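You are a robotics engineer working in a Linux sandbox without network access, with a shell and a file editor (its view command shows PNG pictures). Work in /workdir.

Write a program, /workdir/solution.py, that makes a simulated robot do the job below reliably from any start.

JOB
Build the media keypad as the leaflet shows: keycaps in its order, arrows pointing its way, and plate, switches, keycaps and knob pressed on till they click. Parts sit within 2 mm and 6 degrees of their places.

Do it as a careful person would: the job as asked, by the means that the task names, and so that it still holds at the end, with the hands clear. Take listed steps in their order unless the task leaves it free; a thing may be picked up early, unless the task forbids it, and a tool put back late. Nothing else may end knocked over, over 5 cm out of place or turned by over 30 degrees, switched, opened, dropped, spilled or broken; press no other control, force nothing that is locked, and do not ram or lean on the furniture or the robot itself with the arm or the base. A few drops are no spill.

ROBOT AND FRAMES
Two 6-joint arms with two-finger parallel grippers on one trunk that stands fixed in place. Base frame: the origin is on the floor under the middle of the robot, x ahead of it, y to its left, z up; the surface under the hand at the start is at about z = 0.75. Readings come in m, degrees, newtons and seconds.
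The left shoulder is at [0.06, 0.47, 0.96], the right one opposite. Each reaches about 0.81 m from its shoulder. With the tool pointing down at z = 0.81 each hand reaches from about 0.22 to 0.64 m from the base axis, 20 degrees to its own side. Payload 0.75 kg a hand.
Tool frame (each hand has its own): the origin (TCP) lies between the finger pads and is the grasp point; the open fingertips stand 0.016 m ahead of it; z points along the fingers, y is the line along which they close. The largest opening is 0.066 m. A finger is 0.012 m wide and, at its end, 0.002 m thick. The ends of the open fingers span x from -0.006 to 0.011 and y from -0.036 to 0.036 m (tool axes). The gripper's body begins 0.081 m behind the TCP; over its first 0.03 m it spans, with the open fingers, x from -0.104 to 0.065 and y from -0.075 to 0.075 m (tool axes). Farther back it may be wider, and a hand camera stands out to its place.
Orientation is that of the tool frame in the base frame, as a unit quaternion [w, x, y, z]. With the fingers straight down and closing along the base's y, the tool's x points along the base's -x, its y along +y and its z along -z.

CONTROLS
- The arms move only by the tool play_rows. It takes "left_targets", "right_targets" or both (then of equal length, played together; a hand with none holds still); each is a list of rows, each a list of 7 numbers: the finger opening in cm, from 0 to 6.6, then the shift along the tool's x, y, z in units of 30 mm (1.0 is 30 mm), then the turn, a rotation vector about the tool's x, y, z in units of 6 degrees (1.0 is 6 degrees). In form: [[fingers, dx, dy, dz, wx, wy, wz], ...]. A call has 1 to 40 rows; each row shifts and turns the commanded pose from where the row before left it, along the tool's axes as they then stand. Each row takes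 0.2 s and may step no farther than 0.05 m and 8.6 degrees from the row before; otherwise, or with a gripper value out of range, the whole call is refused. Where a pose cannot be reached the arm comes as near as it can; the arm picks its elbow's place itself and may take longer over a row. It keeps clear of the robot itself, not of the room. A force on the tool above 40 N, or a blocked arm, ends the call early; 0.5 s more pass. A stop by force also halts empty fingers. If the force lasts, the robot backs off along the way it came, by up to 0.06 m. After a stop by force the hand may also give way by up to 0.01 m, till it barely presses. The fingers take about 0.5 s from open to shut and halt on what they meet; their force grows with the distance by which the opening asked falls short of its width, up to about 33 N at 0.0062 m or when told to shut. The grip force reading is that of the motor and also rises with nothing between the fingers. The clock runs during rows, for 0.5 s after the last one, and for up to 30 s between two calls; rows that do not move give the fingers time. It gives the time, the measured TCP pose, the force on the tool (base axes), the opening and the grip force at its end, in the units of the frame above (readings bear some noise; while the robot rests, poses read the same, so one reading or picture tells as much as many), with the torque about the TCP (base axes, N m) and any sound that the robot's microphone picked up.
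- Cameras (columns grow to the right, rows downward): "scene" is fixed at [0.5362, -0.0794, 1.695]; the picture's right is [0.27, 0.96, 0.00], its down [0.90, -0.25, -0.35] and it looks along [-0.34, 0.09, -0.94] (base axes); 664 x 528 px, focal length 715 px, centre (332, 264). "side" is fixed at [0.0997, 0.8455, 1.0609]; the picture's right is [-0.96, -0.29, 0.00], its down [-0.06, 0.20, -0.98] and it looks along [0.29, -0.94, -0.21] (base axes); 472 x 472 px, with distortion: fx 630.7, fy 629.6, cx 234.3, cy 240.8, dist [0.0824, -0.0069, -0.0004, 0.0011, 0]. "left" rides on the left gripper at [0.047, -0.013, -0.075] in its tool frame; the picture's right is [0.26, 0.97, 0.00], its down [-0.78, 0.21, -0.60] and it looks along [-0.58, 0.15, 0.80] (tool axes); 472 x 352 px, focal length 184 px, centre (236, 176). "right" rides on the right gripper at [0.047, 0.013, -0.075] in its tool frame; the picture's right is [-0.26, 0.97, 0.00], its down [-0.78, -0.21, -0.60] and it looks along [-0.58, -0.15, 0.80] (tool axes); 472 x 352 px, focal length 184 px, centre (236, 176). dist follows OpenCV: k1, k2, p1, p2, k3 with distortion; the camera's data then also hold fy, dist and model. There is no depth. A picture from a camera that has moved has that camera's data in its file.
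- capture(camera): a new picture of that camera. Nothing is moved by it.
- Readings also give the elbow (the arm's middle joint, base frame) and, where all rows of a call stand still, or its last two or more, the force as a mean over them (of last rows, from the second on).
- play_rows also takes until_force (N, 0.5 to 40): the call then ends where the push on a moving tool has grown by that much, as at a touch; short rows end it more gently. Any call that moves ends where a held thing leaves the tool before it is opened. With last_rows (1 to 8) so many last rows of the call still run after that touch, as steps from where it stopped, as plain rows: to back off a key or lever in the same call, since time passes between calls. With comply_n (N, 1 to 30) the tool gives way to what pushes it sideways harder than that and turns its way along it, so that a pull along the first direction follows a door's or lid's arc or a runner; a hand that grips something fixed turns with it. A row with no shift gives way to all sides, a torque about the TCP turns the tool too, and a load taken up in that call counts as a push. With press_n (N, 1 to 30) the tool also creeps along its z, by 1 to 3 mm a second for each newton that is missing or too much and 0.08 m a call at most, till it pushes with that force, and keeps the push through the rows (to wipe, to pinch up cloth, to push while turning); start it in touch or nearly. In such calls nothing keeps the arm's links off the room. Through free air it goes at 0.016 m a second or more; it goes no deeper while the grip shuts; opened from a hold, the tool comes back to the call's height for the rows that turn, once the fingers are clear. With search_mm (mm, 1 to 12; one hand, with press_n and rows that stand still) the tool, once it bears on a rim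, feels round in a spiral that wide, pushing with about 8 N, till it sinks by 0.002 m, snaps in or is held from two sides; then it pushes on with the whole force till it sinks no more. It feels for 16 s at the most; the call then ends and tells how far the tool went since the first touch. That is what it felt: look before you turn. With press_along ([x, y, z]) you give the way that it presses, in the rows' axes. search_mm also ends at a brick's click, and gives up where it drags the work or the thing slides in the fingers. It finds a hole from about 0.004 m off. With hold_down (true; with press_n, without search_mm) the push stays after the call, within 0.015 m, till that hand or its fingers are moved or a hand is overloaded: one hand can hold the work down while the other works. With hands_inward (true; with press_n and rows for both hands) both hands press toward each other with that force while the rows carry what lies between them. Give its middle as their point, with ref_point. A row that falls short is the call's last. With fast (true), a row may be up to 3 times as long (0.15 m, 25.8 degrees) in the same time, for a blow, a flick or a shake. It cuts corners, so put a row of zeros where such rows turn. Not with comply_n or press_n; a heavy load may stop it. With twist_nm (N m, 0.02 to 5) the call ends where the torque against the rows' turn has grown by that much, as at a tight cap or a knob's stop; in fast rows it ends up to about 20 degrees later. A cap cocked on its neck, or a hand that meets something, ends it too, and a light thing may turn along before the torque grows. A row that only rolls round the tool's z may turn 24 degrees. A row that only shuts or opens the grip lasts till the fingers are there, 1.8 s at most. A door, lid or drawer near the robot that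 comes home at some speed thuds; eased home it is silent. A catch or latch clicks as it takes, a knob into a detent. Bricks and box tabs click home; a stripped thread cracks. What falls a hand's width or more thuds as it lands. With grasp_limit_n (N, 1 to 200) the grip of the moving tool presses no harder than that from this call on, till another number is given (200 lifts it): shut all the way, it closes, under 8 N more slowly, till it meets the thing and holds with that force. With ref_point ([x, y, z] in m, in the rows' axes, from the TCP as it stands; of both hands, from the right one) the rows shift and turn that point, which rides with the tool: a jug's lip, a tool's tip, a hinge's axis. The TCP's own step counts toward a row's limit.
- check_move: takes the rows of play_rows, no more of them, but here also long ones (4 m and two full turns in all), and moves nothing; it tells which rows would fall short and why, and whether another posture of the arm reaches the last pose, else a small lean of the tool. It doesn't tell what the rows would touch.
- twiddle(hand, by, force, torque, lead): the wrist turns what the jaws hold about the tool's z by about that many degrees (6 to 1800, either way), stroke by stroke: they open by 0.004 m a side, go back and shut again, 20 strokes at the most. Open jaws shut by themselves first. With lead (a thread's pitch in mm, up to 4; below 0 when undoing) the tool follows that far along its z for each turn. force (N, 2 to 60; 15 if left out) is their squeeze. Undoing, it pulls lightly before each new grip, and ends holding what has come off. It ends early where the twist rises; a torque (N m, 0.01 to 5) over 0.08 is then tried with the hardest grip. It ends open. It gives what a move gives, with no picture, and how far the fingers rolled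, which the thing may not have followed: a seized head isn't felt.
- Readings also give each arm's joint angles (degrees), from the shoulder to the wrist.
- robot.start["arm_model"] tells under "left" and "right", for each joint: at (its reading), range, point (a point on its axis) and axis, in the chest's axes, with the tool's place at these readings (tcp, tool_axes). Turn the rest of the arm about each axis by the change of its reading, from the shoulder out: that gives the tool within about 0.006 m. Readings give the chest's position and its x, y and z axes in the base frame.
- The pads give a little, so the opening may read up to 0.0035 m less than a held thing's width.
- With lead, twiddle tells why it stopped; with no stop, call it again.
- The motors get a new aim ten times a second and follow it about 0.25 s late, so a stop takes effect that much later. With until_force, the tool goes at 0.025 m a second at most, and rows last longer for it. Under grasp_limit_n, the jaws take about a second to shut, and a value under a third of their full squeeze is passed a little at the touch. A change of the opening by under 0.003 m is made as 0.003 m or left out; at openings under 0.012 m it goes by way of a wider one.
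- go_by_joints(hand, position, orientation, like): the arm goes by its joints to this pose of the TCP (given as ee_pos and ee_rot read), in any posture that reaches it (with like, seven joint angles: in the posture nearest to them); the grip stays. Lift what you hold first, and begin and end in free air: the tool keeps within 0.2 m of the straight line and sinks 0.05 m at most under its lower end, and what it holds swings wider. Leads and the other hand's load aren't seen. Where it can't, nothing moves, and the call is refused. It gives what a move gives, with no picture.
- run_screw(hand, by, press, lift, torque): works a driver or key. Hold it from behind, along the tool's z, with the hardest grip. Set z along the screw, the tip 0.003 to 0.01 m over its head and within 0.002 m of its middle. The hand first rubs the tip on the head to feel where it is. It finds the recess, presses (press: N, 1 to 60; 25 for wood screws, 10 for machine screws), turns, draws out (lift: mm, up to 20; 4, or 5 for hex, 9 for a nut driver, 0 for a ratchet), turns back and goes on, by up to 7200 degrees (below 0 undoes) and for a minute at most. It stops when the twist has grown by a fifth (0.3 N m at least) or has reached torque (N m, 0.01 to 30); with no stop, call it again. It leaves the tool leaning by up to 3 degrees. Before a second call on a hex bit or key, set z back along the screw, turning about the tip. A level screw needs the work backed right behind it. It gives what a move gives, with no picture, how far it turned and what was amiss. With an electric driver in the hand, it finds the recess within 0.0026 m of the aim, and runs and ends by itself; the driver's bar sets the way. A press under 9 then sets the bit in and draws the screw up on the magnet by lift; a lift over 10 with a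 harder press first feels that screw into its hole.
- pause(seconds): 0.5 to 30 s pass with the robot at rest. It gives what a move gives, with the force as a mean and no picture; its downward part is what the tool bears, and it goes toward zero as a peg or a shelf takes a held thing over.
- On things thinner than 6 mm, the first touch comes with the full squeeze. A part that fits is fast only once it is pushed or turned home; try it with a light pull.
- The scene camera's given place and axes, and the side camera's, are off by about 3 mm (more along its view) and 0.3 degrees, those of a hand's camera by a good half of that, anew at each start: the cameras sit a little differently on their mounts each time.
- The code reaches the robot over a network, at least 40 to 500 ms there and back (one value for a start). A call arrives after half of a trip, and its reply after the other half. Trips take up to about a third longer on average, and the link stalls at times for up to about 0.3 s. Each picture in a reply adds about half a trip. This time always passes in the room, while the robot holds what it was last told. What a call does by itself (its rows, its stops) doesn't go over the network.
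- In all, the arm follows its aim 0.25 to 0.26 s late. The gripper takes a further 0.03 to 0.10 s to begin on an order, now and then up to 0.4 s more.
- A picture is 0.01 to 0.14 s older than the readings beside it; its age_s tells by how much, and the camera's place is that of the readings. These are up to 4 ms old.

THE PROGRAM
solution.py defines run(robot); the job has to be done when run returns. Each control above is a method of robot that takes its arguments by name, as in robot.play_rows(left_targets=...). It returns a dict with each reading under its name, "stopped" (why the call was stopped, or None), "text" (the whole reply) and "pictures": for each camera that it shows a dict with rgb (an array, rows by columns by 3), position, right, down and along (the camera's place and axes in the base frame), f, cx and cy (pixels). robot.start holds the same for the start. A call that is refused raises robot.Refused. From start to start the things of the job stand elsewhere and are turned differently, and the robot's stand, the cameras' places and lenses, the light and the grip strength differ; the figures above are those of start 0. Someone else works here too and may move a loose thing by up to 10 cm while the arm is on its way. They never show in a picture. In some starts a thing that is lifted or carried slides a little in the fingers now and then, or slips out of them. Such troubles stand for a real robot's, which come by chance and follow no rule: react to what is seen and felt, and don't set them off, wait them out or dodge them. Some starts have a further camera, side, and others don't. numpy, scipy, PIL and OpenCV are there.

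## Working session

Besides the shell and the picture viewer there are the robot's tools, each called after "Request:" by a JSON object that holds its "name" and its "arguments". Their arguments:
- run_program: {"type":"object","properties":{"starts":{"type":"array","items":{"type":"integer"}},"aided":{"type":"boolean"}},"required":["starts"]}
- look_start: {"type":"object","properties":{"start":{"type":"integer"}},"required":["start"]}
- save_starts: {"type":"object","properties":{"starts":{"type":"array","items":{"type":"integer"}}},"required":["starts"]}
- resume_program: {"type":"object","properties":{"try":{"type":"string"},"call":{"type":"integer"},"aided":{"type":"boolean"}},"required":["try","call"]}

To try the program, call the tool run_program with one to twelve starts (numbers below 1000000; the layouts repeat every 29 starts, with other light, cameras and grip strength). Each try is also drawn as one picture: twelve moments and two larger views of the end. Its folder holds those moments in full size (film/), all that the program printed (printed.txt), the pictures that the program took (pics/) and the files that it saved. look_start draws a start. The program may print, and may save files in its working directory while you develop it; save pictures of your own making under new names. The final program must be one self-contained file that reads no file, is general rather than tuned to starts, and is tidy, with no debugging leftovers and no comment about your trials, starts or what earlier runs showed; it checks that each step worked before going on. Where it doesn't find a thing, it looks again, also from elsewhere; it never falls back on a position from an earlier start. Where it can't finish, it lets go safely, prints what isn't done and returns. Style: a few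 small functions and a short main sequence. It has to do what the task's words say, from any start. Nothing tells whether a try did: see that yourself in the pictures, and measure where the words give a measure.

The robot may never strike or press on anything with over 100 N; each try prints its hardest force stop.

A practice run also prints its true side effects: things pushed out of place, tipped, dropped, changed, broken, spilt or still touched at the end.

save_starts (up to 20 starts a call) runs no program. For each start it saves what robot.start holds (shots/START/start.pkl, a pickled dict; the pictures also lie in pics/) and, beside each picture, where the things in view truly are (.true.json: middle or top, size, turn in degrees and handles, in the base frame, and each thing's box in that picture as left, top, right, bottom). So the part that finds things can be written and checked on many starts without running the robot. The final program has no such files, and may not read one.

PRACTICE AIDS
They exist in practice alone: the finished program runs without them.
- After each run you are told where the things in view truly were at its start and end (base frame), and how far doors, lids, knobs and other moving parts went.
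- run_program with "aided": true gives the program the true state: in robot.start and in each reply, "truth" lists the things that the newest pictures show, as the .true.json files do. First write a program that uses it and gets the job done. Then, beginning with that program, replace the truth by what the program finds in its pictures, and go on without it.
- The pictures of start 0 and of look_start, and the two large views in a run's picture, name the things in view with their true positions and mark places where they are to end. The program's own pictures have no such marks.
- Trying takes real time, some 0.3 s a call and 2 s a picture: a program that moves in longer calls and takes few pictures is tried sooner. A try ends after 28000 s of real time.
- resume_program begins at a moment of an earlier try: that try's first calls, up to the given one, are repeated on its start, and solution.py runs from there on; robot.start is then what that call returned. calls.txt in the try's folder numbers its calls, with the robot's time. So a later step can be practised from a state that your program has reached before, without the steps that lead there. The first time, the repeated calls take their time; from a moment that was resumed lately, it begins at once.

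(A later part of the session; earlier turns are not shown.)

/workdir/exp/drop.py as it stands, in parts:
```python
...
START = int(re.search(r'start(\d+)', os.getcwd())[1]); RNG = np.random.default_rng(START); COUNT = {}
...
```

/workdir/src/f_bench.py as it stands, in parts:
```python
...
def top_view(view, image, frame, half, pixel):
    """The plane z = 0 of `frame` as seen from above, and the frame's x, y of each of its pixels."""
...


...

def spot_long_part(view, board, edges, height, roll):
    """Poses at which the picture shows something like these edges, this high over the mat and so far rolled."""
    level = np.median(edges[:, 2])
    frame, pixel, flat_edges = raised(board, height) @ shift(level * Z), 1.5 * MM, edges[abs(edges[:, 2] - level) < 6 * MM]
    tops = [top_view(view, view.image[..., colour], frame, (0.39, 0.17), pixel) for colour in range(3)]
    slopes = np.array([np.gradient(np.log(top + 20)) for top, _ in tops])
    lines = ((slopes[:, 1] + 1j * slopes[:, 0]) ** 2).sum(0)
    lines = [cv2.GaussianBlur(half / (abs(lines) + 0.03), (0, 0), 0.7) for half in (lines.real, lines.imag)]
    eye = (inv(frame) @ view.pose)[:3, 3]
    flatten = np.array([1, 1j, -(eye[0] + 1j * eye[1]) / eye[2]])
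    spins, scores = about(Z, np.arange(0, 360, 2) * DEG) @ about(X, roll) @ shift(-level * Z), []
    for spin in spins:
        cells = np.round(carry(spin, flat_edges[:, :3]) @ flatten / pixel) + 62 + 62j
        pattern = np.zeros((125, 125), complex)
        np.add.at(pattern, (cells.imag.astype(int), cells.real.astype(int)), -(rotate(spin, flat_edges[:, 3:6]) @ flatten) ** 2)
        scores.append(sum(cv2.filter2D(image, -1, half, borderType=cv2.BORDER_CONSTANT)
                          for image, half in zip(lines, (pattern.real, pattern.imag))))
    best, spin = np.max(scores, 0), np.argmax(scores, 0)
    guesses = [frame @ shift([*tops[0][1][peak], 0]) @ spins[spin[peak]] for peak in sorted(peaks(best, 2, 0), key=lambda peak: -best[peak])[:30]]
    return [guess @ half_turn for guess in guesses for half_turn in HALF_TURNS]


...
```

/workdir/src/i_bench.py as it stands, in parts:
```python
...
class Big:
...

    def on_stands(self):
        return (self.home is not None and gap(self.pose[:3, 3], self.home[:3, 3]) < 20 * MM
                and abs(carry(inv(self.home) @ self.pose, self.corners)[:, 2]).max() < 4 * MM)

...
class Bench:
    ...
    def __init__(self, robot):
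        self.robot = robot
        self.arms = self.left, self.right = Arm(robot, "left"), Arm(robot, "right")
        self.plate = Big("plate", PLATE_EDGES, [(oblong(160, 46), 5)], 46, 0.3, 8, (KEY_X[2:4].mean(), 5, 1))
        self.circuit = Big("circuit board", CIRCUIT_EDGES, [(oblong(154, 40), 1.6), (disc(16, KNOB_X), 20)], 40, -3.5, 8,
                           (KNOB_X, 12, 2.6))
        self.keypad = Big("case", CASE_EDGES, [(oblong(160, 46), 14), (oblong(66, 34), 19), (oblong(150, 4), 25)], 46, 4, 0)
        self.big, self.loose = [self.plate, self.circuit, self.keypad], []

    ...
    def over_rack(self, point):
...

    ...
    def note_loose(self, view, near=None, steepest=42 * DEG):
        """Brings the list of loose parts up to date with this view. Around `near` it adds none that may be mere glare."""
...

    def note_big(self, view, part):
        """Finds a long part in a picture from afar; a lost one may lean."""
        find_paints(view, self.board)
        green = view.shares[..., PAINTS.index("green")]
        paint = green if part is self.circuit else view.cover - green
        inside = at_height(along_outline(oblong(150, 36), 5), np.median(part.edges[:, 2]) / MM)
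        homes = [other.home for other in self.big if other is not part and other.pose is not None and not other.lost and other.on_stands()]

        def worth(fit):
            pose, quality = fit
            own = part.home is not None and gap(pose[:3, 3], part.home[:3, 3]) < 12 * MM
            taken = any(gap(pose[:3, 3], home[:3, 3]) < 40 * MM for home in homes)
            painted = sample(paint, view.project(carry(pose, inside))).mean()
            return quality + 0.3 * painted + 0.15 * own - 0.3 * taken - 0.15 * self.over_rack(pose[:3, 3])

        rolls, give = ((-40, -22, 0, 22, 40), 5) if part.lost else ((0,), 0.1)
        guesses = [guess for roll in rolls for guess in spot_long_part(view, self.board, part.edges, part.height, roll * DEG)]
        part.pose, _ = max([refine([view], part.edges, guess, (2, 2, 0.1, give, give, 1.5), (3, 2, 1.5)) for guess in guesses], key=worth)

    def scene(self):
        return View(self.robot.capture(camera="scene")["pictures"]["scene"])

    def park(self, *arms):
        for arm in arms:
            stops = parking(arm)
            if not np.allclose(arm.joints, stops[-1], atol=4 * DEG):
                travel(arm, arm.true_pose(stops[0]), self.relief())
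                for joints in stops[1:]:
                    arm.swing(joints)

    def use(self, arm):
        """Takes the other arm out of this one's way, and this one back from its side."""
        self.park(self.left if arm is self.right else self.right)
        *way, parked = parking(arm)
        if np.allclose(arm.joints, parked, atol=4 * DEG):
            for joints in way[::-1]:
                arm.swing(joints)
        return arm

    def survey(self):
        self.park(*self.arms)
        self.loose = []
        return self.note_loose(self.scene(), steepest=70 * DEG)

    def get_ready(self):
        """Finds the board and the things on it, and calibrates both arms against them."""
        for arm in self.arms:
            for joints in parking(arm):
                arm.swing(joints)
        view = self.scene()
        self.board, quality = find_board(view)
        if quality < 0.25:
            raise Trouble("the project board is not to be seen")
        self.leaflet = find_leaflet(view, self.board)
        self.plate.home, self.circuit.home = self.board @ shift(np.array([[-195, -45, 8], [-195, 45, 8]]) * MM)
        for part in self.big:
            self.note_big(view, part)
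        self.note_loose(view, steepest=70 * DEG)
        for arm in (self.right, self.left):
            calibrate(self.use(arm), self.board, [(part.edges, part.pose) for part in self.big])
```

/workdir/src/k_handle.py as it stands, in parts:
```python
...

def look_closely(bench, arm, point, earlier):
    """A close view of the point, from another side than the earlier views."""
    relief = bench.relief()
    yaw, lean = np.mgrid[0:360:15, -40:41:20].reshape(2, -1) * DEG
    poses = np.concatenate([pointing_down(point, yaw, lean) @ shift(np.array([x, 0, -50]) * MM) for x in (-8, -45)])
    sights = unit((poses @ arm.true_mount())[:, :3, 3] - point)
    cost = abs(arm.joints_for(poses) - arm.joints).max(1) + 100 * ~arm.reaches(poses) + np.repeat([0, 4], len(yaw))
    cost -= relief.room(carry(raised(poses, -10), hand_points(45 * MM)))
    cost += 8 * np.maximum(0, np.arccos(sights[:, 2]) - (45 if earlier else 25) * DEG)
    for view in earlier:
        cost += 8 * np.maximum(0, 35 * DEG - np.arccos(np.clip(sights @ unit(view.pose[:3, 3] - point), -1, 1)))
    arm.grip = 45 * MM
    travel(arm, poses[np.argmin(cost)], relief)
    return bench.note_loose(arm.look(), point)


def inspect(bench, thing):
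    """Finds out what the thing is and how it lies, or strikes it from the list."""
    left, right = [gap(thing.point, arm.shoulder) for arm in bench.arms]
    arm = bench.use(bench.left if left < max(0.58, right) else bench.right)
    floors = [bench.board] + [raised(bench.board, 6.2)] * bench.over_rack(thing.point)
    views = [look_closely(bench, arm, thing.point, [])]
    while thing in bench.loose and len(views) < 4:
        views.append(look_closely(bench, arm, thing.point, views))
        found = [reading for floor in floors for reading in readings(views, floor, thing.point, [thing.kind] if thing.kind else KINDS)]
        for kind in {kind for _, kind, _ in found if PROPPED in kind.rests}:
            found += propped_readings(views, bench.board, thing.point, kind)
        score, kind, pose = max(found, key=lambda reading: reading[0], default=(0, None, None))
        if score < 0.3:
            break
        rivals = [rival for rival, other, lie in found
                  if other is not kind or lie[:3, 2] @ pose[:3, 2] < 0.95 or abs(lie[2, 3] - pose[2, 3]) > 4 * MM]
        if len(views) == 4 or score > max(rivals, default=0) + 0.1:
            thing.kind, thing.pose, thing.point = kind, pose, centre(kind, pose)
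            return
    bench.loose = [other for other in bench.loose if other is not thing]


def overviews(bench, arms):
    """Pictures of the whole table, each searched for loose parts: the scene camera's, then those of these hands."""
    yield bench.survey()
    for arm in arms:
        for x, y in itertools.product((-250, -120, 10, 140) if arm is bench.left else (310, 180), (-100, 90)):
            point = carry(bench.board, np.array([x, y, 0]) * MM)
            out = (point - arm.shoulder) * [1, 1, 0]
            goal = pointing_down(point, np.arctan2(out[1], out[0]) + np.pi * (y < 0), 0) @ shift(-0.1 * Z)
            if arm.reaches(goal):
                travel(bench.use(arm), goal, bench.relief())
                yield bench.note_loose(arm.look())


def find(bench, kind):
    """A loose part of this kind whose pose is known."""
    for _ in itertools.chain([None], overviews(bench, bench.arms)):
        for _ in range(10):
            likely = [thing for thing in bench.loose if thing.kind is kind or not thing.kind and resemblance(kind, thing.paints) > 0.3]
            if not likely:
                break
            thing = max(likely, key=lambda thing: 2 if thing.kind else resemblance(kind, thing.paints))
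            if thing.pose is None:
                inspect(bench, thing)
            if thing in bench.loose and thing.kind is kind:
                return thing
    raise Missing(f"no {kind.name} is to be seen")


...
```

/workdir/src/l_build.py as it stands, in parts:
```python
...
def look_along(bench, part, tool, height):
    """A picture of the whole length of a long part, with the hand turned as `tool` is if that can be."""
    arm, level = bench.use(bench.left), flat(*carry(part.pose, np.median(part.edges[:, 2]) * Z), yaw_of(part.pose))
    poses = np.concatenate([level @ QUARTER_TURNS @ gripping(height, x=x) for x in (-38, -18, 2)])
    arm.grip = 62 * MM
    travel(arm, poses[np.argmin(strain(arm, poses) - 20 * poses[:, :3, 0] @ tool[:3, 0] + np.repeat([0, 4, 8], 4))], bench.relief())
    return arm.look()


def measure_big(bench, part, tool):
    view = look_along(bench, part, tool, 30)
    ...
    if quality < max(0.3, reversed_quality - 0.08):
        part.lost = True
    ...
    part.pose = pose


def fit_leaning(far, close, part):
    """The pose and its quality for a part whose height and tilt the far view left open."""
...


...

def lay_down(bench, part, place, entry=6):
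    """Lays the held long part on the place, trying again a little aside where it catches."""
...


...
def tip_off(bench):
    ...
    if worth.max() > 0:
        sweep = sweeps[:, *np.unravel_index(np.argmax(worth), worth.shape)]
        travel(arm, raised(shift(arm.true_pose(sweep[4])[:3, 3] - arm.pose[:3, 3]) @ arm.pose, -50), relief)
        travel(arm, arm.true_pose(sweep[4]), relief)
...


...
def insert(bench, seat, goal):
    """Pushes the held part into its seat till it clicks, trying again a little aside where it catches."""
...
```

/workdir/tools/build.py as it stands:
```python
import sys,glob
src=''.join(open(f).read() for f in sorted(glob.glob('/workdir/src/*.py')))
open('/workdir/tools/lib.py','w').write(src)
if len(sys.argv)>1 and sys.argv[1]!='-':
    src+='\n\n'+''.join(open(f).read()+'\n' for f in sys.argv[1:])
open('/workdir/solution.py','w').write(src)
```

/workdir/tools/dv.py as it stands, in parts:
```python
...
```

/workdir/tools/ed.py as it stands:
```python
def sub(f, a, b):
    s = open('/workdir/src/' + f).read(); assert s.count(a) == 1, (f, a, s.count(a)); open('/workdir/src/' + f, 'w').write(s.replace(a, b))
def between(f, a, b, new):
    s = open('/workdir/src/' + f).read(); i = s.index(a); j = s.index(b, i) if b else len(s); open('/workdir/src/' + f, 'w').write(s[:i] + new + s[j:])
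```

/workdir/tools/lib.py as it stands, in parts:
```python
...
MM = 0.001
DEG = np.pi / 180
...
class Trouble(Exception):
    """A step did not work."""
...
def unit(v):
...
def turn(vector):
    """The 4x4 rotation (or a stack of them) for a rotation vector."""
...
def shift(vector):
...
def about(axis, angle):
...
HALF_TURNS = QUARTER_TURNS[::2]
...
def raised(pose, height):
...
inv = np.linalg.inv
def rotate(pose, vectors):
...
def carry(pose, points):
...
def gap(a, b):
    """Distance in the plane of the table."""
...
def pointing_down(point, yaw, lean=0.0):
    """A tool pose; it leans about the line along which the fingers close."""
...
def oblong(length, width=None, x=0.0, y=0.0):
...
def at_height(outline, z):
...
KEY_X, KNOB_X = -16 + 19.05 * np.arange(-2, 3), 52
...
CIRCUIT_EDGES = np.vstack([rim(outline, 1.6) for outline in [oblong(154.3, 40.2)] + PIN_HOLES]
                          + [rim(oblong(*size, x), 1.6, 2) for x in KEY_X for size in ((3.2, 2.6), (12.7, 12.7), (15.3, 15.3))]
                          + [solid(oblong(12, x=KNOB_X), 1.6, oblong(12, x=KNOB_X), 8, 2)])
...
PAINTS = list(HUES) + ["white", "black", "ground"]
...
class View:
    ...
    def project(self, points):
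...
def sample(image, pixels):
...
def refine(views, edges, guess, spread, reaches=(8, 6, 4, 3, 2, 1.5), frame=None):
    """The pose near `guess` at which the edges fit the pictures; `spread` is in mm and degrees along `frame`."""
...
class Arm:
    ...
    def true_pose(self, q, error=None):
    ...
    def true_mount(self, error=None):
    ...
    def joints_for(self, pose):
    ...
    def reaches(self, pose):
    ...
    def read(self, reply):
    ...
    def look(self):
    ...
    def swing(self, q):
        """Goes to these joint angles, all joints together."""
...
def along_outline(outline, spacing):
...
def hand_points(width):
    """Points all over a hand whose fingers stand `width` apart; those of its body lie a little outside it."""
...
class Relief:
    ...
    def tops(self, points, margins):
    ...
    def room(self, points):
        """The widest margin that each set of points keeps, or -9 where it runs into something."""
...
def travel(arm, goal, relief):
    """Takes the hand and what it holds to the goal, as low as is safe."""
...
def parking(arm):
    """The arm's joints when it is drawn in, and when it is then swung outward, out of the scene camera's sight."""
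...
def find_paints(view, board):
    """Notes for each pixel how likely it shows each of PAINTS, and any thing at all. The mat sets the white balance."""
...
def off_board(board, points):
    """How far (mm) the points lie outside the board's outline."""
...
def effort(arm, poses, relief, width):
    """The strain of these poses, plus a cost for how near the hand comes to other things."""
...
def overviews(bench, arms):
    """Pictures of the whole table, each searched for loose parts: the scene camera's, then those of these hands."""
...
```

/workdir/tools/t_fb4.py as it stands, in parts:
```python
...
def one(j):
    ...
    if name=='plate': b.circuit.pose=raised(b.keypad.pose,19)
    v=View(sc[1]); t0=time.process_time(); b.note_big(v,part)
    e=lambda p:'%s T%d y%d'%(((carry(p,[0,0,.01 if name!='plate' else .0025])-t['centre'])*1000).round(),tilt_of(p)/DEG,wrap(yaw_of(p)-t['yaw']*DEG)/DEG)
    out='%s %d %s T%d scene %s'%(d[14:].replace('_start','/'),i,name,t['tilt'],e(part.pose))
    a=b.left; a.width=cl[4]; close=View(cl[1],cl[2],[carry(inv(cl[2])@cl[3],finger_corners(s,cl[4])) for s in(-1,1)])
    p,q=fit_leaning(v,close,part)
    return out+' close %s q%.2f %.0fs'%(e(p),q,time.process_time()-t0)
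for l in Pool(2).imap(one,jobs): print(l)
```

```bash
cd /workdir; cat > /tmp/e.py <<'EOF'
import sys; sys.path.insert(0,'/workdir/tools')
from ed import *
between('i_bench.py','    def park(self','    def survey','''    def park(self, *arms):
        for arm in arms:
            drawn_in, parked = parking(arm)
            if not np.allclose(arm.joints, parked, atol=4 * DEG):
                travel(arm, arm.true_pose(drawn_in), self.relief())
                arm.swing(parked)

    def use(self, arm):
        """Takes the other arm out of this one's way, and this one back from its side."""
        self.park(self.left if arm is self.right else self.right)
        drawn_in, parked = parking(arm)
        if np.allclose(arm.joints, parked, atol=4 * DEG):
            arm.swing(drawn_in)
        return arm

''')
sub('i_bench.py','(KEY_X[2:4].mean(), 5, 1))','(69.4, 21.4, 1))')
between('f_bench.py','    eye = (inv(frame) @ view.pose)','        scores.append','''    sight = (inv(frame) @ view.pose)[:3, 2]
    flatten = np.array([1, 1j, -(sight[0] + 1j * sight[1]) / min(sight[2], -0.5)])
    spins, scores = about(Z, np.arange(0, 360, 2) * DEG) @ about(X, roll) @ shift(-level * Z), []
    for spin in spins:
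        cells = np.round(carry(spin, flat_edges[:, :3]) @ flatten / pixel) + 80 + 80j
        pattern = np.zeros((161, 161), complex)
        np.add.at(pattern, (cells.imag.astype(int), cells.real.astype(int)), -(rotate(spin, flat_edges[:, 3:6]) @ flatten) ** 2)
''')
between('i_bench.py','    def note_big','    def scene','''    def spot_big(self, view, part):
        """The two likeliest poses of a long part in a picture from afar; a lost one may lean."""
        find_paints(view, self.board)
        green = view.shares[..., PAINTS.index("green")]
        paint = green if part is self.circuit else view.cover - green
        inside = at_height(along_outline(oblong(150, 36), 5), np.median(part.edges[:, 2]) / MM)
        homes = [other.home for other in self.big if other is not part and other.pose is not None and not other.lost and other.on_stands()]

        def worth(fit):
            pose, quality = fit
            own = part.home is not None and gap(pose[:3, 3], part.home[:3, 3]) < 12 * MM
            taken = any(gap(pose[:3, 3], home[:3, 3]) < 40 * MM for home in homes)
            painted = sample(paint, view.project(carry(pose, inside))).mean()
            outside = max(0, off_board(self.board, pose[:3, 3]) + 15) / 100
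            return quality + 0.3 * painted + 0.15 * own - 0.3 * taken - 0.15 * self.over_rack(pose[:3, 3]) - outside

        rolls, give = ((-40, -22, 0, 22, 40), 5) if part.lost else ((0,), 0.1)
        guesses = [guess for roll in rolls for guess in spot_long_part(view, self.board, part.edges, part.height, roll * DEG)]
        fits = [refine([view], part.edges, guess, (2, 2, 0.1, give, give, 1.5), (3, 2, 1.5)) for guess in guesses]
        best, *others = [pose for pose, _ in sorted(fits, key=worth, reverse=True)]
        return best, max(others, key=lambda pose: gap(pose[:3, 3], best[:3, 3]) > 15 * MM or abs(pose[:3, 0] @ best[:3, 0]) < 0.95)

''')
sub('i_bench.py','            self.note_big(view, part)\n','            part.pose, _ = self.spot_big(view, part)\n')
between('k_handle.py','def look_closely','def inspect','''def look_at(bench, arm, point, distance, earlier=()):
    """A view of the point with the fingers this far from it, from another side than the earlier views."""
    relief = bench.relief()
    yaw, lean = np.mgrid[0:360:15, -40:41:20].reshape(2, -1) * DEG
    poses = np.concatenate([pointing_down(point, yaw, lean) @ shift(np.array([x, 0, -distance]) * MM) for x in (-8, -45)])
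    sights = unit((poses @ arm.true_mount())[:, :3, 3] - point)
    cost = abs(arm.joints_for(poses) - arm.joints).max(1) + 100 * ~arm.reaches(poses) + np.repeat([0, 4], len(yaw))
    cost -= relief.room(carry(raised(poses, -10), hand_points(45 * MM)))
    cost += 8 * np.maximum(0, np.arccos(sights[:, 2]) - (45 if earlier else 25) * DEG)
    for view in earlier:
        cost += 8 * np.maximum(0, 35 * DEG - np.arccos(np.clip(sights @ unit(view.pose[:3, 3] - point), -1, 1)))
    arm.grip = 45 * MM
    travel(arm, poses[np.argmin(cost)], relief)
    return arm.look()


''')
sub('k_handle.py','''    views = [look_closely(bench, arm, thing.point, [])]
    while thing in bench.loose and len(views) < 4:
        views.append(look_closely(bench, arm, thing.point, views))
''','''    views = [bench.note_loose(look_at(bench, arm, thing.point, 50), thing.point)]
    while thing in bench.loose and len(views) < 4:
        views.append(bench.note_loose(look_at(bench, arm, thing.point, 50, views), thing.point))
''')
between('k_handle.py','        for x, y in itertools.product((-250','def find(','''        for x, y in itertools.product((-230, -100, 30) if arm is bench.left else (290, 160), (-55, 55)):
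            yield bench.note_loose(look_at(bench, bench.use(arm), carry(bench.board, np.array([x, y, 0]) * MM), 100))


''')
between('l_build.py','    arm.grip = 62 * MM\n','def measure_big','''    arm.grip, relief = 62 * MM, bench.relief()
    costs = effort(arm, poses, relief, arm.grip) - 20 * poses[:, :3, 0] @ tool[:3, 0] + np.repeat([0, 4, 8], 4)
    if costs.min() == np.inf:
        raise Trouble(f"the left hand cannot get over the {part.name}")
    travel(arm, poses[np.argmin(costs)], relief)
    return arm.look()


''')
EOF
python3 /tmp/e.py; python3 tools/build.py; python3 - <<'EOF'
import re
s=open('/workdir/tools/t_fb4.py').read()
s=s.replace("b.note_big(v,part)","part.pose,second=b.spot_big(v,part)")
s=s.replace("t['tilt'],e(part.pose))","t['tilt'],e(part.pose)+' 2nd '+e(second))\n    part.pose=next((g for g in (part.pose,second) if gap(g[:3,3],t['centre'])<.02),part.pose)")
s=s.replace("return out+' close %s q%.2f %.0fs'%(e(p),q,time.process_time()-t0)","""find_paints(close,b.board); green=close.shares[...,PAINTS.index('green')]; paint=green if part is b.circuit else close.cover-green
    px=close.project(carry(p,at_height(along_outline(oblong(150,36),5),np.median(part.edges[:,2])/MM))); op=sample(close.open,px)
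    return out+' close %s q%.2f paint %.2f seen %.2f %.0fs'%(e(p),q,(sample(paint,px)*op).sum()/(op.sum()+1),op.mean(),time.process_time()-t0)""")
open('/workdir/tools/t_fb4.py','w').write(s)
EOF
cd tools; time python3 t_fb4.py 050 045
```

```text
050/227 8 plate T10 scene [ 14. -68.  -5.] T40 y88 2nd [ 3. -2. -7.] T0 y177 close [ 6.  2. -4.] T12 y-2 q0.59 paint 0.94 seen 0.46 13s
050/58 3 circuit T4 scene [ 3.  3. -2.] T8 y0 2nd [14. 14. -2.] T9 y-179 close [3. 2. 0.] T4 y0 q0.72 paint 0.85 seen 1.00 14s
050/58 16 plate T37 scene [ 5.  3. -6.] T36 y0 2nd [ -56. -212.   -6.] T42 y-93 close [ 3.  1. -0.] T36 y0 q0.64 paint 0.84 seen 1.00 13s
050/58 24 plate T36 scene [ 5.  3. -4.] T35 y0 2nd [-15.   2.  -3.] T35 y0 close [3. 2. 1.] T35 y0 q0.71 paint 0.86 seen 1.00 14s
050/58 30 circuit T8 scene [ 3.  1. -1.] T7 y0 2nd [ 13. -13.  -2.] T27 y1 close [2. 1. 0.] T8 y0 q0.65 paint 0.83 seen 1.00 14s
050/59 3 circuit T27 scene [ 4. -3. -1.] T25 y0 2nd [-13.  -7.  -1.] T25 y0 close [ 3. -2.  0.] T27 y0 q0.73 paint 0.80 seen 1.00 14s
050/59 15 plate T30 scene [ 4. -4. -3.] T24 y0 2nd [-12. -14.  -3.] T24 y0 close [ 4. -2. -0.] T30 y0 q0.71 paint 0.90 seen 1.00 15s
050/64 3 circuit T33 scene [-0. -2. -2.] T31 y0 2nd [31. -5. -3.] T30 y179 close [ 1. -3. -0.] T31 y0 q0.50 paint 0.76 seen 1.00 14s
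050/66 8 plate T30 scene [-2.  1. -4.] T29 y0 2nd [-20.  -7.  -3.] T29 y0 close [-4.  2.  1.] T29 y0 q0.67 paint 0.95 seen 1.00 14s
050/66 16 plate T31 scene [-3.  1. -3.] T30 y0 2nd [-33. -11.  -3.] T30 y179 close [-4.  2.  1.] T30 y0 q0.64 paint 0.95 seen 1.00 13s
050/66 28 plate T34 scene [-2.  1. -5.] T33 y0 2nd [-31. -11.  -5.] T33 y-179 close [-3.  2.  0.] T34 y0 q0.64 paint 0.95 seen 1.00 14s
050/66 33 plate T0 scene [-4.  1.  0.] T0 y0 2nd [ -4. -31.   0.] T0 y-179 close [-4.  1.  1.] T0 y0 q0.78 paint 0.95 seen 1.00 14s
050/69 8 plate T20 scene [-1. -3. -3.] T19 y0 2nd [-22. -27.  -4.] T20 y-179 close [-3. -2.  0.] T19 y0 q0.67 paint 0.94 seen 1.00 14s
050/69 16 circuit T3 scene [-104.  142.  -14.] T20 y-177 2nd [-101.  123.  -14.] T3 y-175 close [-113.  140.    7.] T1 y2 q0.56 paint 0.00 seen 1.00 14s
050/71 3 circuit T4 scene [ 1. -7. -2.] T3 y0 2nd [-15. -18.  -3.] T20 y0 close [ 0. -8. -0.] T4 y0 q0.69 paint 0.85 seen 1.00 14s
050/71 15 plate T11 scene [-2. -7.  3.] T15 y0 2nd [29. -3.  4.] T16 y179 close [-0. -8.  0.] T11 y0 q0.81 paint 0.94 seen 1.00 13s
050/71 19 plate T13 scene [-2. -7.  2.] T13 y0 2nd [-24.  23.   3.] T56 y0 close [-1. -8. -0.] T12 y0 q0.79 paint 0.94 seen 1.00 13s
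050/73 3 circuit T1 scene [-2.  6. -5.] T1 y0 2nd [-28.  27.  -5.] T1 y-179 close [-5.  3.  0.] T0 y0 q0.68 paint 0.74 seen 1.00 14s
050/73 15 plate T9 scene [-4.  5. -3.] T8 y0 2nd [-26.  28.  -3.] T7 y-178 close [-5.  3.  1.] T8 y0 q0.70 paint 0.95 seen 1.00 14s
045/58 3 circuit T4 scene [ 3.  2. -2.] T2 y0 2nd [14. 12. -2.] T3 y-179 close [3. 2. 0.] T3 y0 q0.69 paint 0.67 seen 1.00 14s
045/58 15 plate T37 scene [ 5.  3. -6.] T37 y0 2nd [  1. -29.  -6.] T4 y0 close [3. 2. 0.] T37 y0 q0.64 paint 0.56 seen 0.94 14s
045/58 19 plate T41 scene [ 4.  4. -6.] T42 y0 2nd [  18. -377.   -6.] T11 y-179 close [4. 2. 1.] T41 y0 q0.60 paint 0.18 seen 0.91 13s
045/59 3 circuit T25 scene [ 4. -4.  1.] T23 y0 2nd [-11. -17.  -2.] T41 y0 close [ 3. -1.  0.] T26 y0 q0.74 paint 0.81 seen 1.00 16s
045/59 7 circuit T28 scene [ 4. -4. -1.] T26 y0 2nd [22.  1. -1.] T26 y0 close [ 4. -2.  0.] T27 y0 q0.76 paint 0.79 seen 1.00 16s
045/61 3 circuit T4 scene [-12.   4.   3.] T3 y-2 2nd [ -88. -242.    2.] T30 y-11 close [-9.  4. -0.] T3 y0 q0.63 paint 0.68 seen 1.00 16s
045/61 14 plate T0 scene [-13.   3.   8.] T4 y-2 2nd [ -2. -27.   8.] T2 y178 close [-10.   4.   1.] T0 y0 q0.67 paint 0.95 seen 1.00 15s
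045/64 3 circuit T30 scene [-0. -2. -2.] T29 y0 2nd [-19.   0.  -3.] T29 y0 close [ 1. -2. -1.] T29 y0 q0.59 paint 0.80 seen 1.00 15s
045/66 7 plate T19 scene [ -1.   1. -10.] T17 y0 2nd [-33.   4.  -9.] T18 y-179 close [-4.  1.  0.] T20 y0 q0.59 paint 0.95 seen 0.74 14s
045/66 11 plate T18 scene [ -0.   2. -10.] T15 y0 2nd [-33.   7. -10.] T16 y179 close [-4.  1.  0.] T17 y0 q0.55 paint 0.95 seen 1.00 15s
045/67 3 circuit T11 scene [ 2. -3. -3.] T8 y0 2nd [ 16. -15.  -3.] T13 y0 close [ 1. -2.  1.] T10 y0 q0.43 paint 0.72 seen 1.00 15s
045/67 14 plate T9 scene [ 3. -1. -2.] T40 y1 2nd [-25.  42.  -4.] T5 y-177 close [ 1. -2.  0.] T8 y0 q0.69 paint 0.95 seen 1.00 14s
045/69 7 plate T29 scene [-2. -3. -2.] T29 y0 2nd [ -87. -230.   -2.] T37 y46 close [-3. -2.  0.] T29 y0 q0.69 paint 0.94 seen 1.00 14s
045/71 3 circuit T4 scene [-0. -8. -2.] T3 y0 2nd [-14. -22.  -2.] T1 y0 close [-0. -9. -0.] T5 y0 q0.62 paint 0.64 seen 1.00 15s
045/71 15 plate T8 scene [ 1. -6. -3.] T10 y0 2nd [-18. -10.  -4.] T8 y0 close [ 0. -8.  0.] T8 y0 q0.84 paint 0.94 seen 1.00 15s
045/71 19 plate T13 scene [-1. -8.  2.] T14 y0 2nd [ 18. -34.   2.] T13 y-179 close [-1. -7. -2.] T8 y0 q0.11 paint 0.00 seen 0.00 13s
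045/73 3 circuit T1 scene [-3.  6. -5.] T1 y0 2nd [-18.  19.  -5.] T2 y1 close [-6.  4.  0.] T1 y0 q0.68 paint 0.75 seen 1.00 14s
045/73 14 plate T12 scene [-4.  5. -4.] T10 y0 2nd [-18.  -6.  -4.] T7 y0 close [-6.  4.  0.] T11 y0 q0.66 paint 0.93 seen 0.50 14s
045/73 18 plate T0 scene [-5.  4.  0.] T0 y0 2nd [-21.  -6.   0.] T0 y0 close [-6.  3.  1.] T0 y0 q0.76 paint 0.79 seen 1.00 15s
045/73 22 plate T3 scene [-5.  5.  1.] T1 y0 2nd [ -4. -96.   1.] T1 y-19 close [-5.  4.  0.] T2 y0 q0.61 paint 0.80 seen 1.00 14s
real	4m54.229s
user	8m54.347s
sys	0m20.506s
```

```bash
cd /workdir/tools; python3 pics.py 050_start69 8,16 1 2; grep -n "TROUBLE\|find_big\|!!" ../runs/050_start69/out.txt | head -30
```

```text
47:    TROUBLE dropped plate
50:  > find_big #93 t144  plate
75:   TROUBLE the circuit board is no longer where it was
78:  > find_big #129 t208  circuit board
81:   !! 135 ["left hand out of reach, approached as far as the arm can: row 24 (row 24: the arm would meet the robot's body; short by 0.007 m and 0.0 degrees)"] None [-4.3, 14.8, 6.8]
82:   !! 136 [] stopped (left hand): the arm was blocked (hand on the robot's body); the commanded pose is now the measured one [-0.2, 0.7, -0.2]
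83:   TROUBLE the left arm was stopped: stopped (left hand): the arm was blocked (hand on the robot's body); the commanded pose is now the measured one
86:  > find_big #138 t235  circuit board
89:   !! 144 ["left hand out of reach, approached as far as the arm can: row 25 (row 25: the arm would meet the robot's body; short by 0.007 m and 0.0 degrees)"] None [-2.0, 11.2, 9.3]
90:   !! 145 [] stopped (left hand): the arm was blocked (hand on the robot's body); the commanded pose is now the measured one [2.0, -8.8, 1.4]
91:   TROUBLE the left arm was stopped: stopped (left hand): the arm was blocked (hand on the robot's body); the commanded pose is now the measured one
94:  > find_big #147 t262  circuit board
97:   !! 153 ["left hand out of reach, approached as far as the arm can: row 27 (row 27: the arm would meet the robot's body; short by 0.005 m and 0.0 degrees)"] None [-3.7, 17.9, 4.6]
112:    find_big(bench, part)
117:  File "solution.py", line 1458, in find_big
```

View /workdir/tmp/a.png

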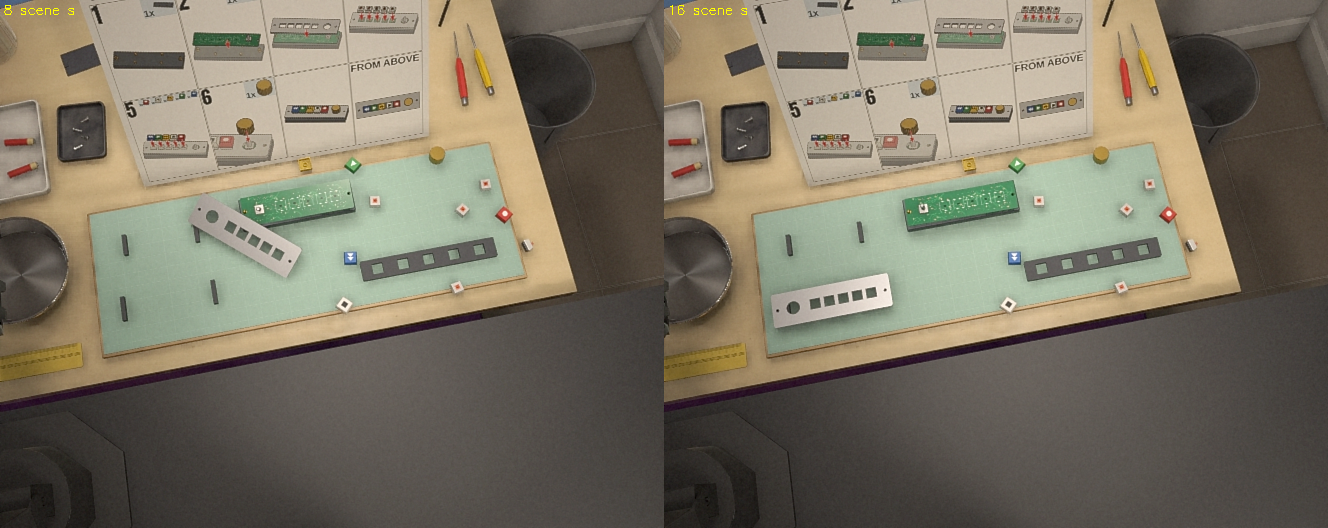

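```bash
cd /workdir; cat > /tmp/e.py <<'EOF'
import sys; sys.path.insert(0,'/workdir/tools')
from ed import *
between('f_bench.py','def spot_long_part','    sight =','''def spot_long_part(view, paint, board, edges, height, roll):
    """Poses at which the picture shows something like these edges beside this paint, this high over the mat and so far rolled."""
    level = np.median(edges[:, 2])
    frame, pixel, flat_edges = raised(board, height) @ shift(level * Z), 1.5 * MM, edges[abs(edges[:, 2] - level) < 6 * MM]
    (paint, grid), *tops = [top_view(view, image, frame, (0.39, 0.17), pixel) for image in (paint, *np.moveaxis(view.image, -1, 0))]
    slopes = np.array([np.gradient(np.log(top + 20)) for top, _ in tops])
    lines = ((slopes[:, 1] + 1j * slopes[:, 0]) ** 2).sum(0)
    lines *= np.minimum(0.3 + 2 * cv2.blur(paint, (7, 7)), 1) / (abs(lines) + 0.03)
    lines = [cv2.GaussianBlur(half.copy(), (0, 0), 0.7) for half in (lines.real, lines.imag)]
''')
sub('f_bench.py','shift([*tops[0][1][peak], 0])','shift([*grid[peak], 0])')
between('i_bench.py','    def spot_big','        homes =','''    def spot_big(self, view, part):
        """The two likeliest poses of a long part in a picture from afar; a lost one may lean."""
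        paint = part.paint_in(view, self.board)
''')
sub('i_bench.py','            painted = sample(paint, view.project(carry(pose, inside))).mean()\n','')
sub('i_bench.py','return quality + 0.3 * painted + 0.15','return quality + 0.3 * part.painted(view, paint, pose) + 0.15')
sub('i_bench.py','spot_long_part(view, self.board,','spot_long_part(view, paint, self.board,')
sub('i_bench.py','''    def on_stands(self):''','''    def paint_in(self, view, board):
        """How likely each pixel shows the part's colour."""
        find_paints(view, board)
        green = view.shares[..., PAINTS.index("green")]
        return green if self.edges is CIRCUIT_EDGES else view.cover - green

    def painted(self, view, paint, pose):
        inside = at_height(along_outline(oblong(150, 36), 5), np.median(self.edges[:, 2]) / MM)
        return sample(paint, view.project(carry(pose, inside))).mean()

    def on_stands(self):''')
between('l_build.py','def fit_leaning','def lay_down','''def fit_leaning(bench, part, guess, eye):
    """Looks closely at a part whose height and tilt a view from afar left open; gives how well it fits, and its pose."""
    part.pose, ray = guess, eye - guess[:3, 3]
    view = look_along(bench, part, guess, 50)
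    height, roll, pitch = np.mgrid[-5:26:5, -15:16:15, -12:13:4].reshape(3, -1)
    guesses = shift(np.outer(height, ray / ray[2] * MM)) @ guess @ turn(np.c_[roll, pitch, 0 * roll] * DEG)
    fits = [refine([view], part.edges, each @ half_turn, (2, 2, 2, 5, 2, 1.5)) for each in guesses for half_turn in HALF_TURNS]
    pose, quality = max(fits, key=lambda fit: fit[1])
    return quality + 0.3 * part.painted(view, part.paint_in(view, bench.board), pose), pose


def find_big(bench, part):
    """Finds a long part that fell or was moved: roughly from afar, then with the hand camera."""
    fits = [(0, part.pose)]
    for view in overviews(bench, [bench.left]):
        for guess in bench.spot_big(view, part):
            with suppress(Trouble):
                fits.append(fit_leaning(bench, part, guess, view.pose[:3, 3]))
            score, part.pose = max(fits, key=lambda fit: fit[0])
            if score > 0.8 - 0.05 * len(fits):
                part.lost = False
                return
    raise Trouble(f"the {part.name} is not to be found")


''')
EOF
python3 /tmp/e.py; python3 tools/build.py; python3 - <<'EOF'
s=open('/workdir/tools/t_fb4.py').read()
i=s.index("    a=b.left;"); j=s.index("for l in Pool")
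s=s[:i]+"    return out+' %.0fs'%(time.process_time()-t0)\n"+s[j:]
open('/workdir/tools/t_fb5.py','w').write(s)
EOF
cd tools; time python3 t_fb5.py 050 045; cat t_big.py
```

```text
050/227 8 plate T10 scene [ 3. -2. -7.] T0 y177 2nd [ -45. -260.   -7.] T29 y164 12s
050/58 3 circuit T4 scene [ 3.  3. -2.] T8 y0 2nd [14. 14. -2.] T9 y-179 12s
050/58 16 plate T37 scene [ 5.  3. -6.] T36 y0 2nd [ -56. -212.   -7.] T42 y-93 12s
050/58 24 plate T36 scene [ 5.  3. -4.] T35 y0 2nd [24.  4. -3.] T35 y0 12s
050/58 30 circuit T8 scene [ 3.  1. -1.] T7 y0 2nd [ 13. -13.  -2.] T27 y1 13s
050/59 3 circuit T27 scene [ 4. -3. -1.] T25 y0 2nd [-13.  -7.  -1.] T25 y0 13s
050/59 15 plate T30 scene [ 4. -4. -3.] T24 y0 2nd [-12. -14.  -4.] T24 y0 11s
050/64 3 circuit T33 scene [-0. -2. -2.] T31 y0 2nd [31. -5. -3.] T30 y179 12s
050/66 8 plate T30 scene [-2.  1. -4.] T29 y0 2nd [-20.  -7.  -3.] T29 y0 11s
050/66 16 plate T31 scene [-3.  1. -3.] T30 y0 2nd [-33. -11.  -3.] T30 y179 12s
050/66 28 plate T34 scene [-2.  1. -5.] T33 y0 2nd [-31. -11.  -5.] T33 y-179 12s
050/66 33 plate T0 scene [-4.  1.  0.] T0 y0 2nd [ -4. -31.   0.] T0 y-179 12s
050/69 8 plate T20 scene [-1. -3. -3.] T19 y0 2nd [-22. -27.  -4.] T20 y-179 11s
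050/69 16 circuit T3 scene [  2.  -2. -14.] T5 y0 2nd [ -3.  15. -15.] T37 y1 11s
050/71 3 circuit T4 scene [ 1. -7. -2.] T3 y0 2nd [-15. -18.  -3.] T20 y0 11s
050/71 15 plate T11 scene [-2. -7.  3.] T15 y0 2nd [29. -3.  4.] T16 y179 11s
050/71 19 plate T13 scene [-2. -7.  2.] T13 y0 2nd [-24.  23.   3.] T56 y0 13s
050/73 3 circuit T1 scene [-2.  6. -5.] T1 y0 2nd [-28.  27.  -5.] T1 y-179 13s
050/73 15 plate T9 scene [-4.  5. -3.] T8 y0 2nd [-26.  28.  -3.] T7 y-178 12s
045/58 3 circuit T4 scene [ 3.  2. -2.] T2 y0 2nd [14. 12. -2.] T3 y-179 12s
045/58 15 plate T37 scene [ 5.  3. -6.] T37 y0 2nd [ -69. -212.   -7.] T42 y86 12s
045/58 19 plate T41 scene [ 4.  4. -6.] T42 y0 2nd [  25. -377.   -8.] T42 y-179 12s
045/59 3 circuit T25 scene [ 4. -4.  1.] T23 y0 2nd [-11. -17.  -2.] T41 y0 13s
045/59 7 circuit T28 scene [ 4. -4. -1.] T26 y0 2nd [22.  1. -1.] T26 y0 13s
045/61 3 circuit T4 scene [-12.   4.   3.] T3 y-2 2nd [-12. -15.  -1.] T44 y-1 12s
045/61 14 plate T0 scene [-13.   3.   8.] T4 y-2 2nd [ -2. -27.   8.] T2 y178 12s
045/64 3 circuit T30 scene [-0. -2. -2.] T29 y0 2nd [-19.   0.  -3.] T29 y0 12s
045/66 7 plate T19 scene [ -1.   1. -10.] T17 y0 2nd [-33.   4.  -9.] T18 y-179 12s
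045/66 11 plate T18 scene [ -0.   2. -10.] T15 y0 2nd [-33.   7. -10.] T16 y179 11s
045/67 3 circuit T11 scene [ 2. -3. -3.] T8 y0 2nd [-11.  12.  -3.] T12 y0 11s
045/67 14 plate T9 scene [ 3. -1. -2.] T40 y1 2nd [-25.  42.  -4.] T5 y-177 11s
045/69 7 plate T29 scene [-2. -3. -2.] T29 y0 2nd [ -87. -230.   -2.] T37 y46 11s
045/71 3 circuit T4 scene [-0. -8. -2.] T3 y0 2nd [-14. -22.  -2.] T1 y0 12s
045/71 15 plate T8 scene [ 1. -6. -3.] T10 y0 2nd [-18. -10.  -4.] T8 y0 12s
045/71 19 plate T13 scene [-1. -8.  2.] T14 y0 2nd [ 17. -34.   3.] T14 y-179 12s
045/73 3 circuit T1 scene [-3.  6. -5.] T1 y0 2nd [-18.  19.  -5.] T2 y0 12s
045/73 14 plate T12 scene [-3.  6. -4.] T13 y0 2nd [-18.  -6.  -4.] T7 y0 12s
045/73 18 plate T0 scene [-5.  4.  0.] T0 y0 2nd [-21.  -6.   0.] T0 y0 12s
045/73 22 plate T3 scene [-5.  5.  1.] T1 y0 2nd [ -4. -96.   0.] T1 y-19 11s
from dv import *
from truth import things
from multiprocessing import Pool
from scenes import *
S=scenes(); st=pickle.load(open('/workdir/shots/0/start.pkl','rb'))
def one(n):
    v=View(load(*S[n])); b=Bench(types.SimpleNamespace(start=st)); b.board,q=find_board(v); T=things(n%29)+things(n%29+29); out=''
    b.plate.home, b.circuit.home = b.board @ shift(np.array([[-195, -45, 8], [-195, 45, 8]]) * MM)
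    for part,name in zip(b.big,('switch plate','circuit','case')):
        b.note_big(v,part); t=[x for x in T if name in x['name']][0]; p=part.pose
        if not(gap(p[:3,3],t['centre'])<.014 and abs(wrap(yaw_of(p)-t['yaw']*DEG,np.pi if name=='case' else 2*np.pi))<.06): out+=" BAD %s %s %.1f"%(name,((p[:3,3]-t["centre"])*1000).round(),wrap(yaw_of(p)-t["yaw"]*DEG)/DEG)
        if name!='case' and not part.on_stands(): out+=' off '+name
    return '%d%s'%(n,out)
print(' '.join(Pool(2).map(one,[int(a) for a in sys.argv[1:]] or sorted(S))))
real	4m2.654s
user	7m22.881s
sys	0m20.660s
```

```bash
cd /workdir; cat > /tmp/e.py <<'EOF'
import sys; sys.path.insert(0,'/workdir/tools')
from ed import *
sub('l_build.py','''        sweep = sweeps[:, *np.unravel_index(np.argmax(worth), worth.shape)]
''','''        sweep = sweeps.reshape(9, -1, 6)[:, np.argmax(worth)]
''')
EOF
python3 /tmp/e.py; cat > exp/e23.py <<'EOF'
DROPS = {'circuit board': 1, 'plate': 1} if START % 3 else {'plate': 1}
if START in (62, 222, 227, 236, 226): DROPS = {'plate': 1}
if START < 29: DROPS = {}
DROPS.update([{'switch': 3, 'yellow keycap': 1}, {'switch': 1, 'knob': 1}, {'switch': 5, 'red keycap': 1}][START % 3])
STATE['most'] = 12
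EOF
python3 tools/build.py exp/trace.py exp/drop.py exp/e23.py; python3 -c "import ast;ast.parse(open('solution.py').read())"; cd tools; sed -i 's/b.note_big(v,part);/part.pose,_=b.spot_big(v,part);/' t_big.py; (nohup python3 t_big.py > ../tmp/big.txt 2>&1 &)
```

```text
(no output)
```

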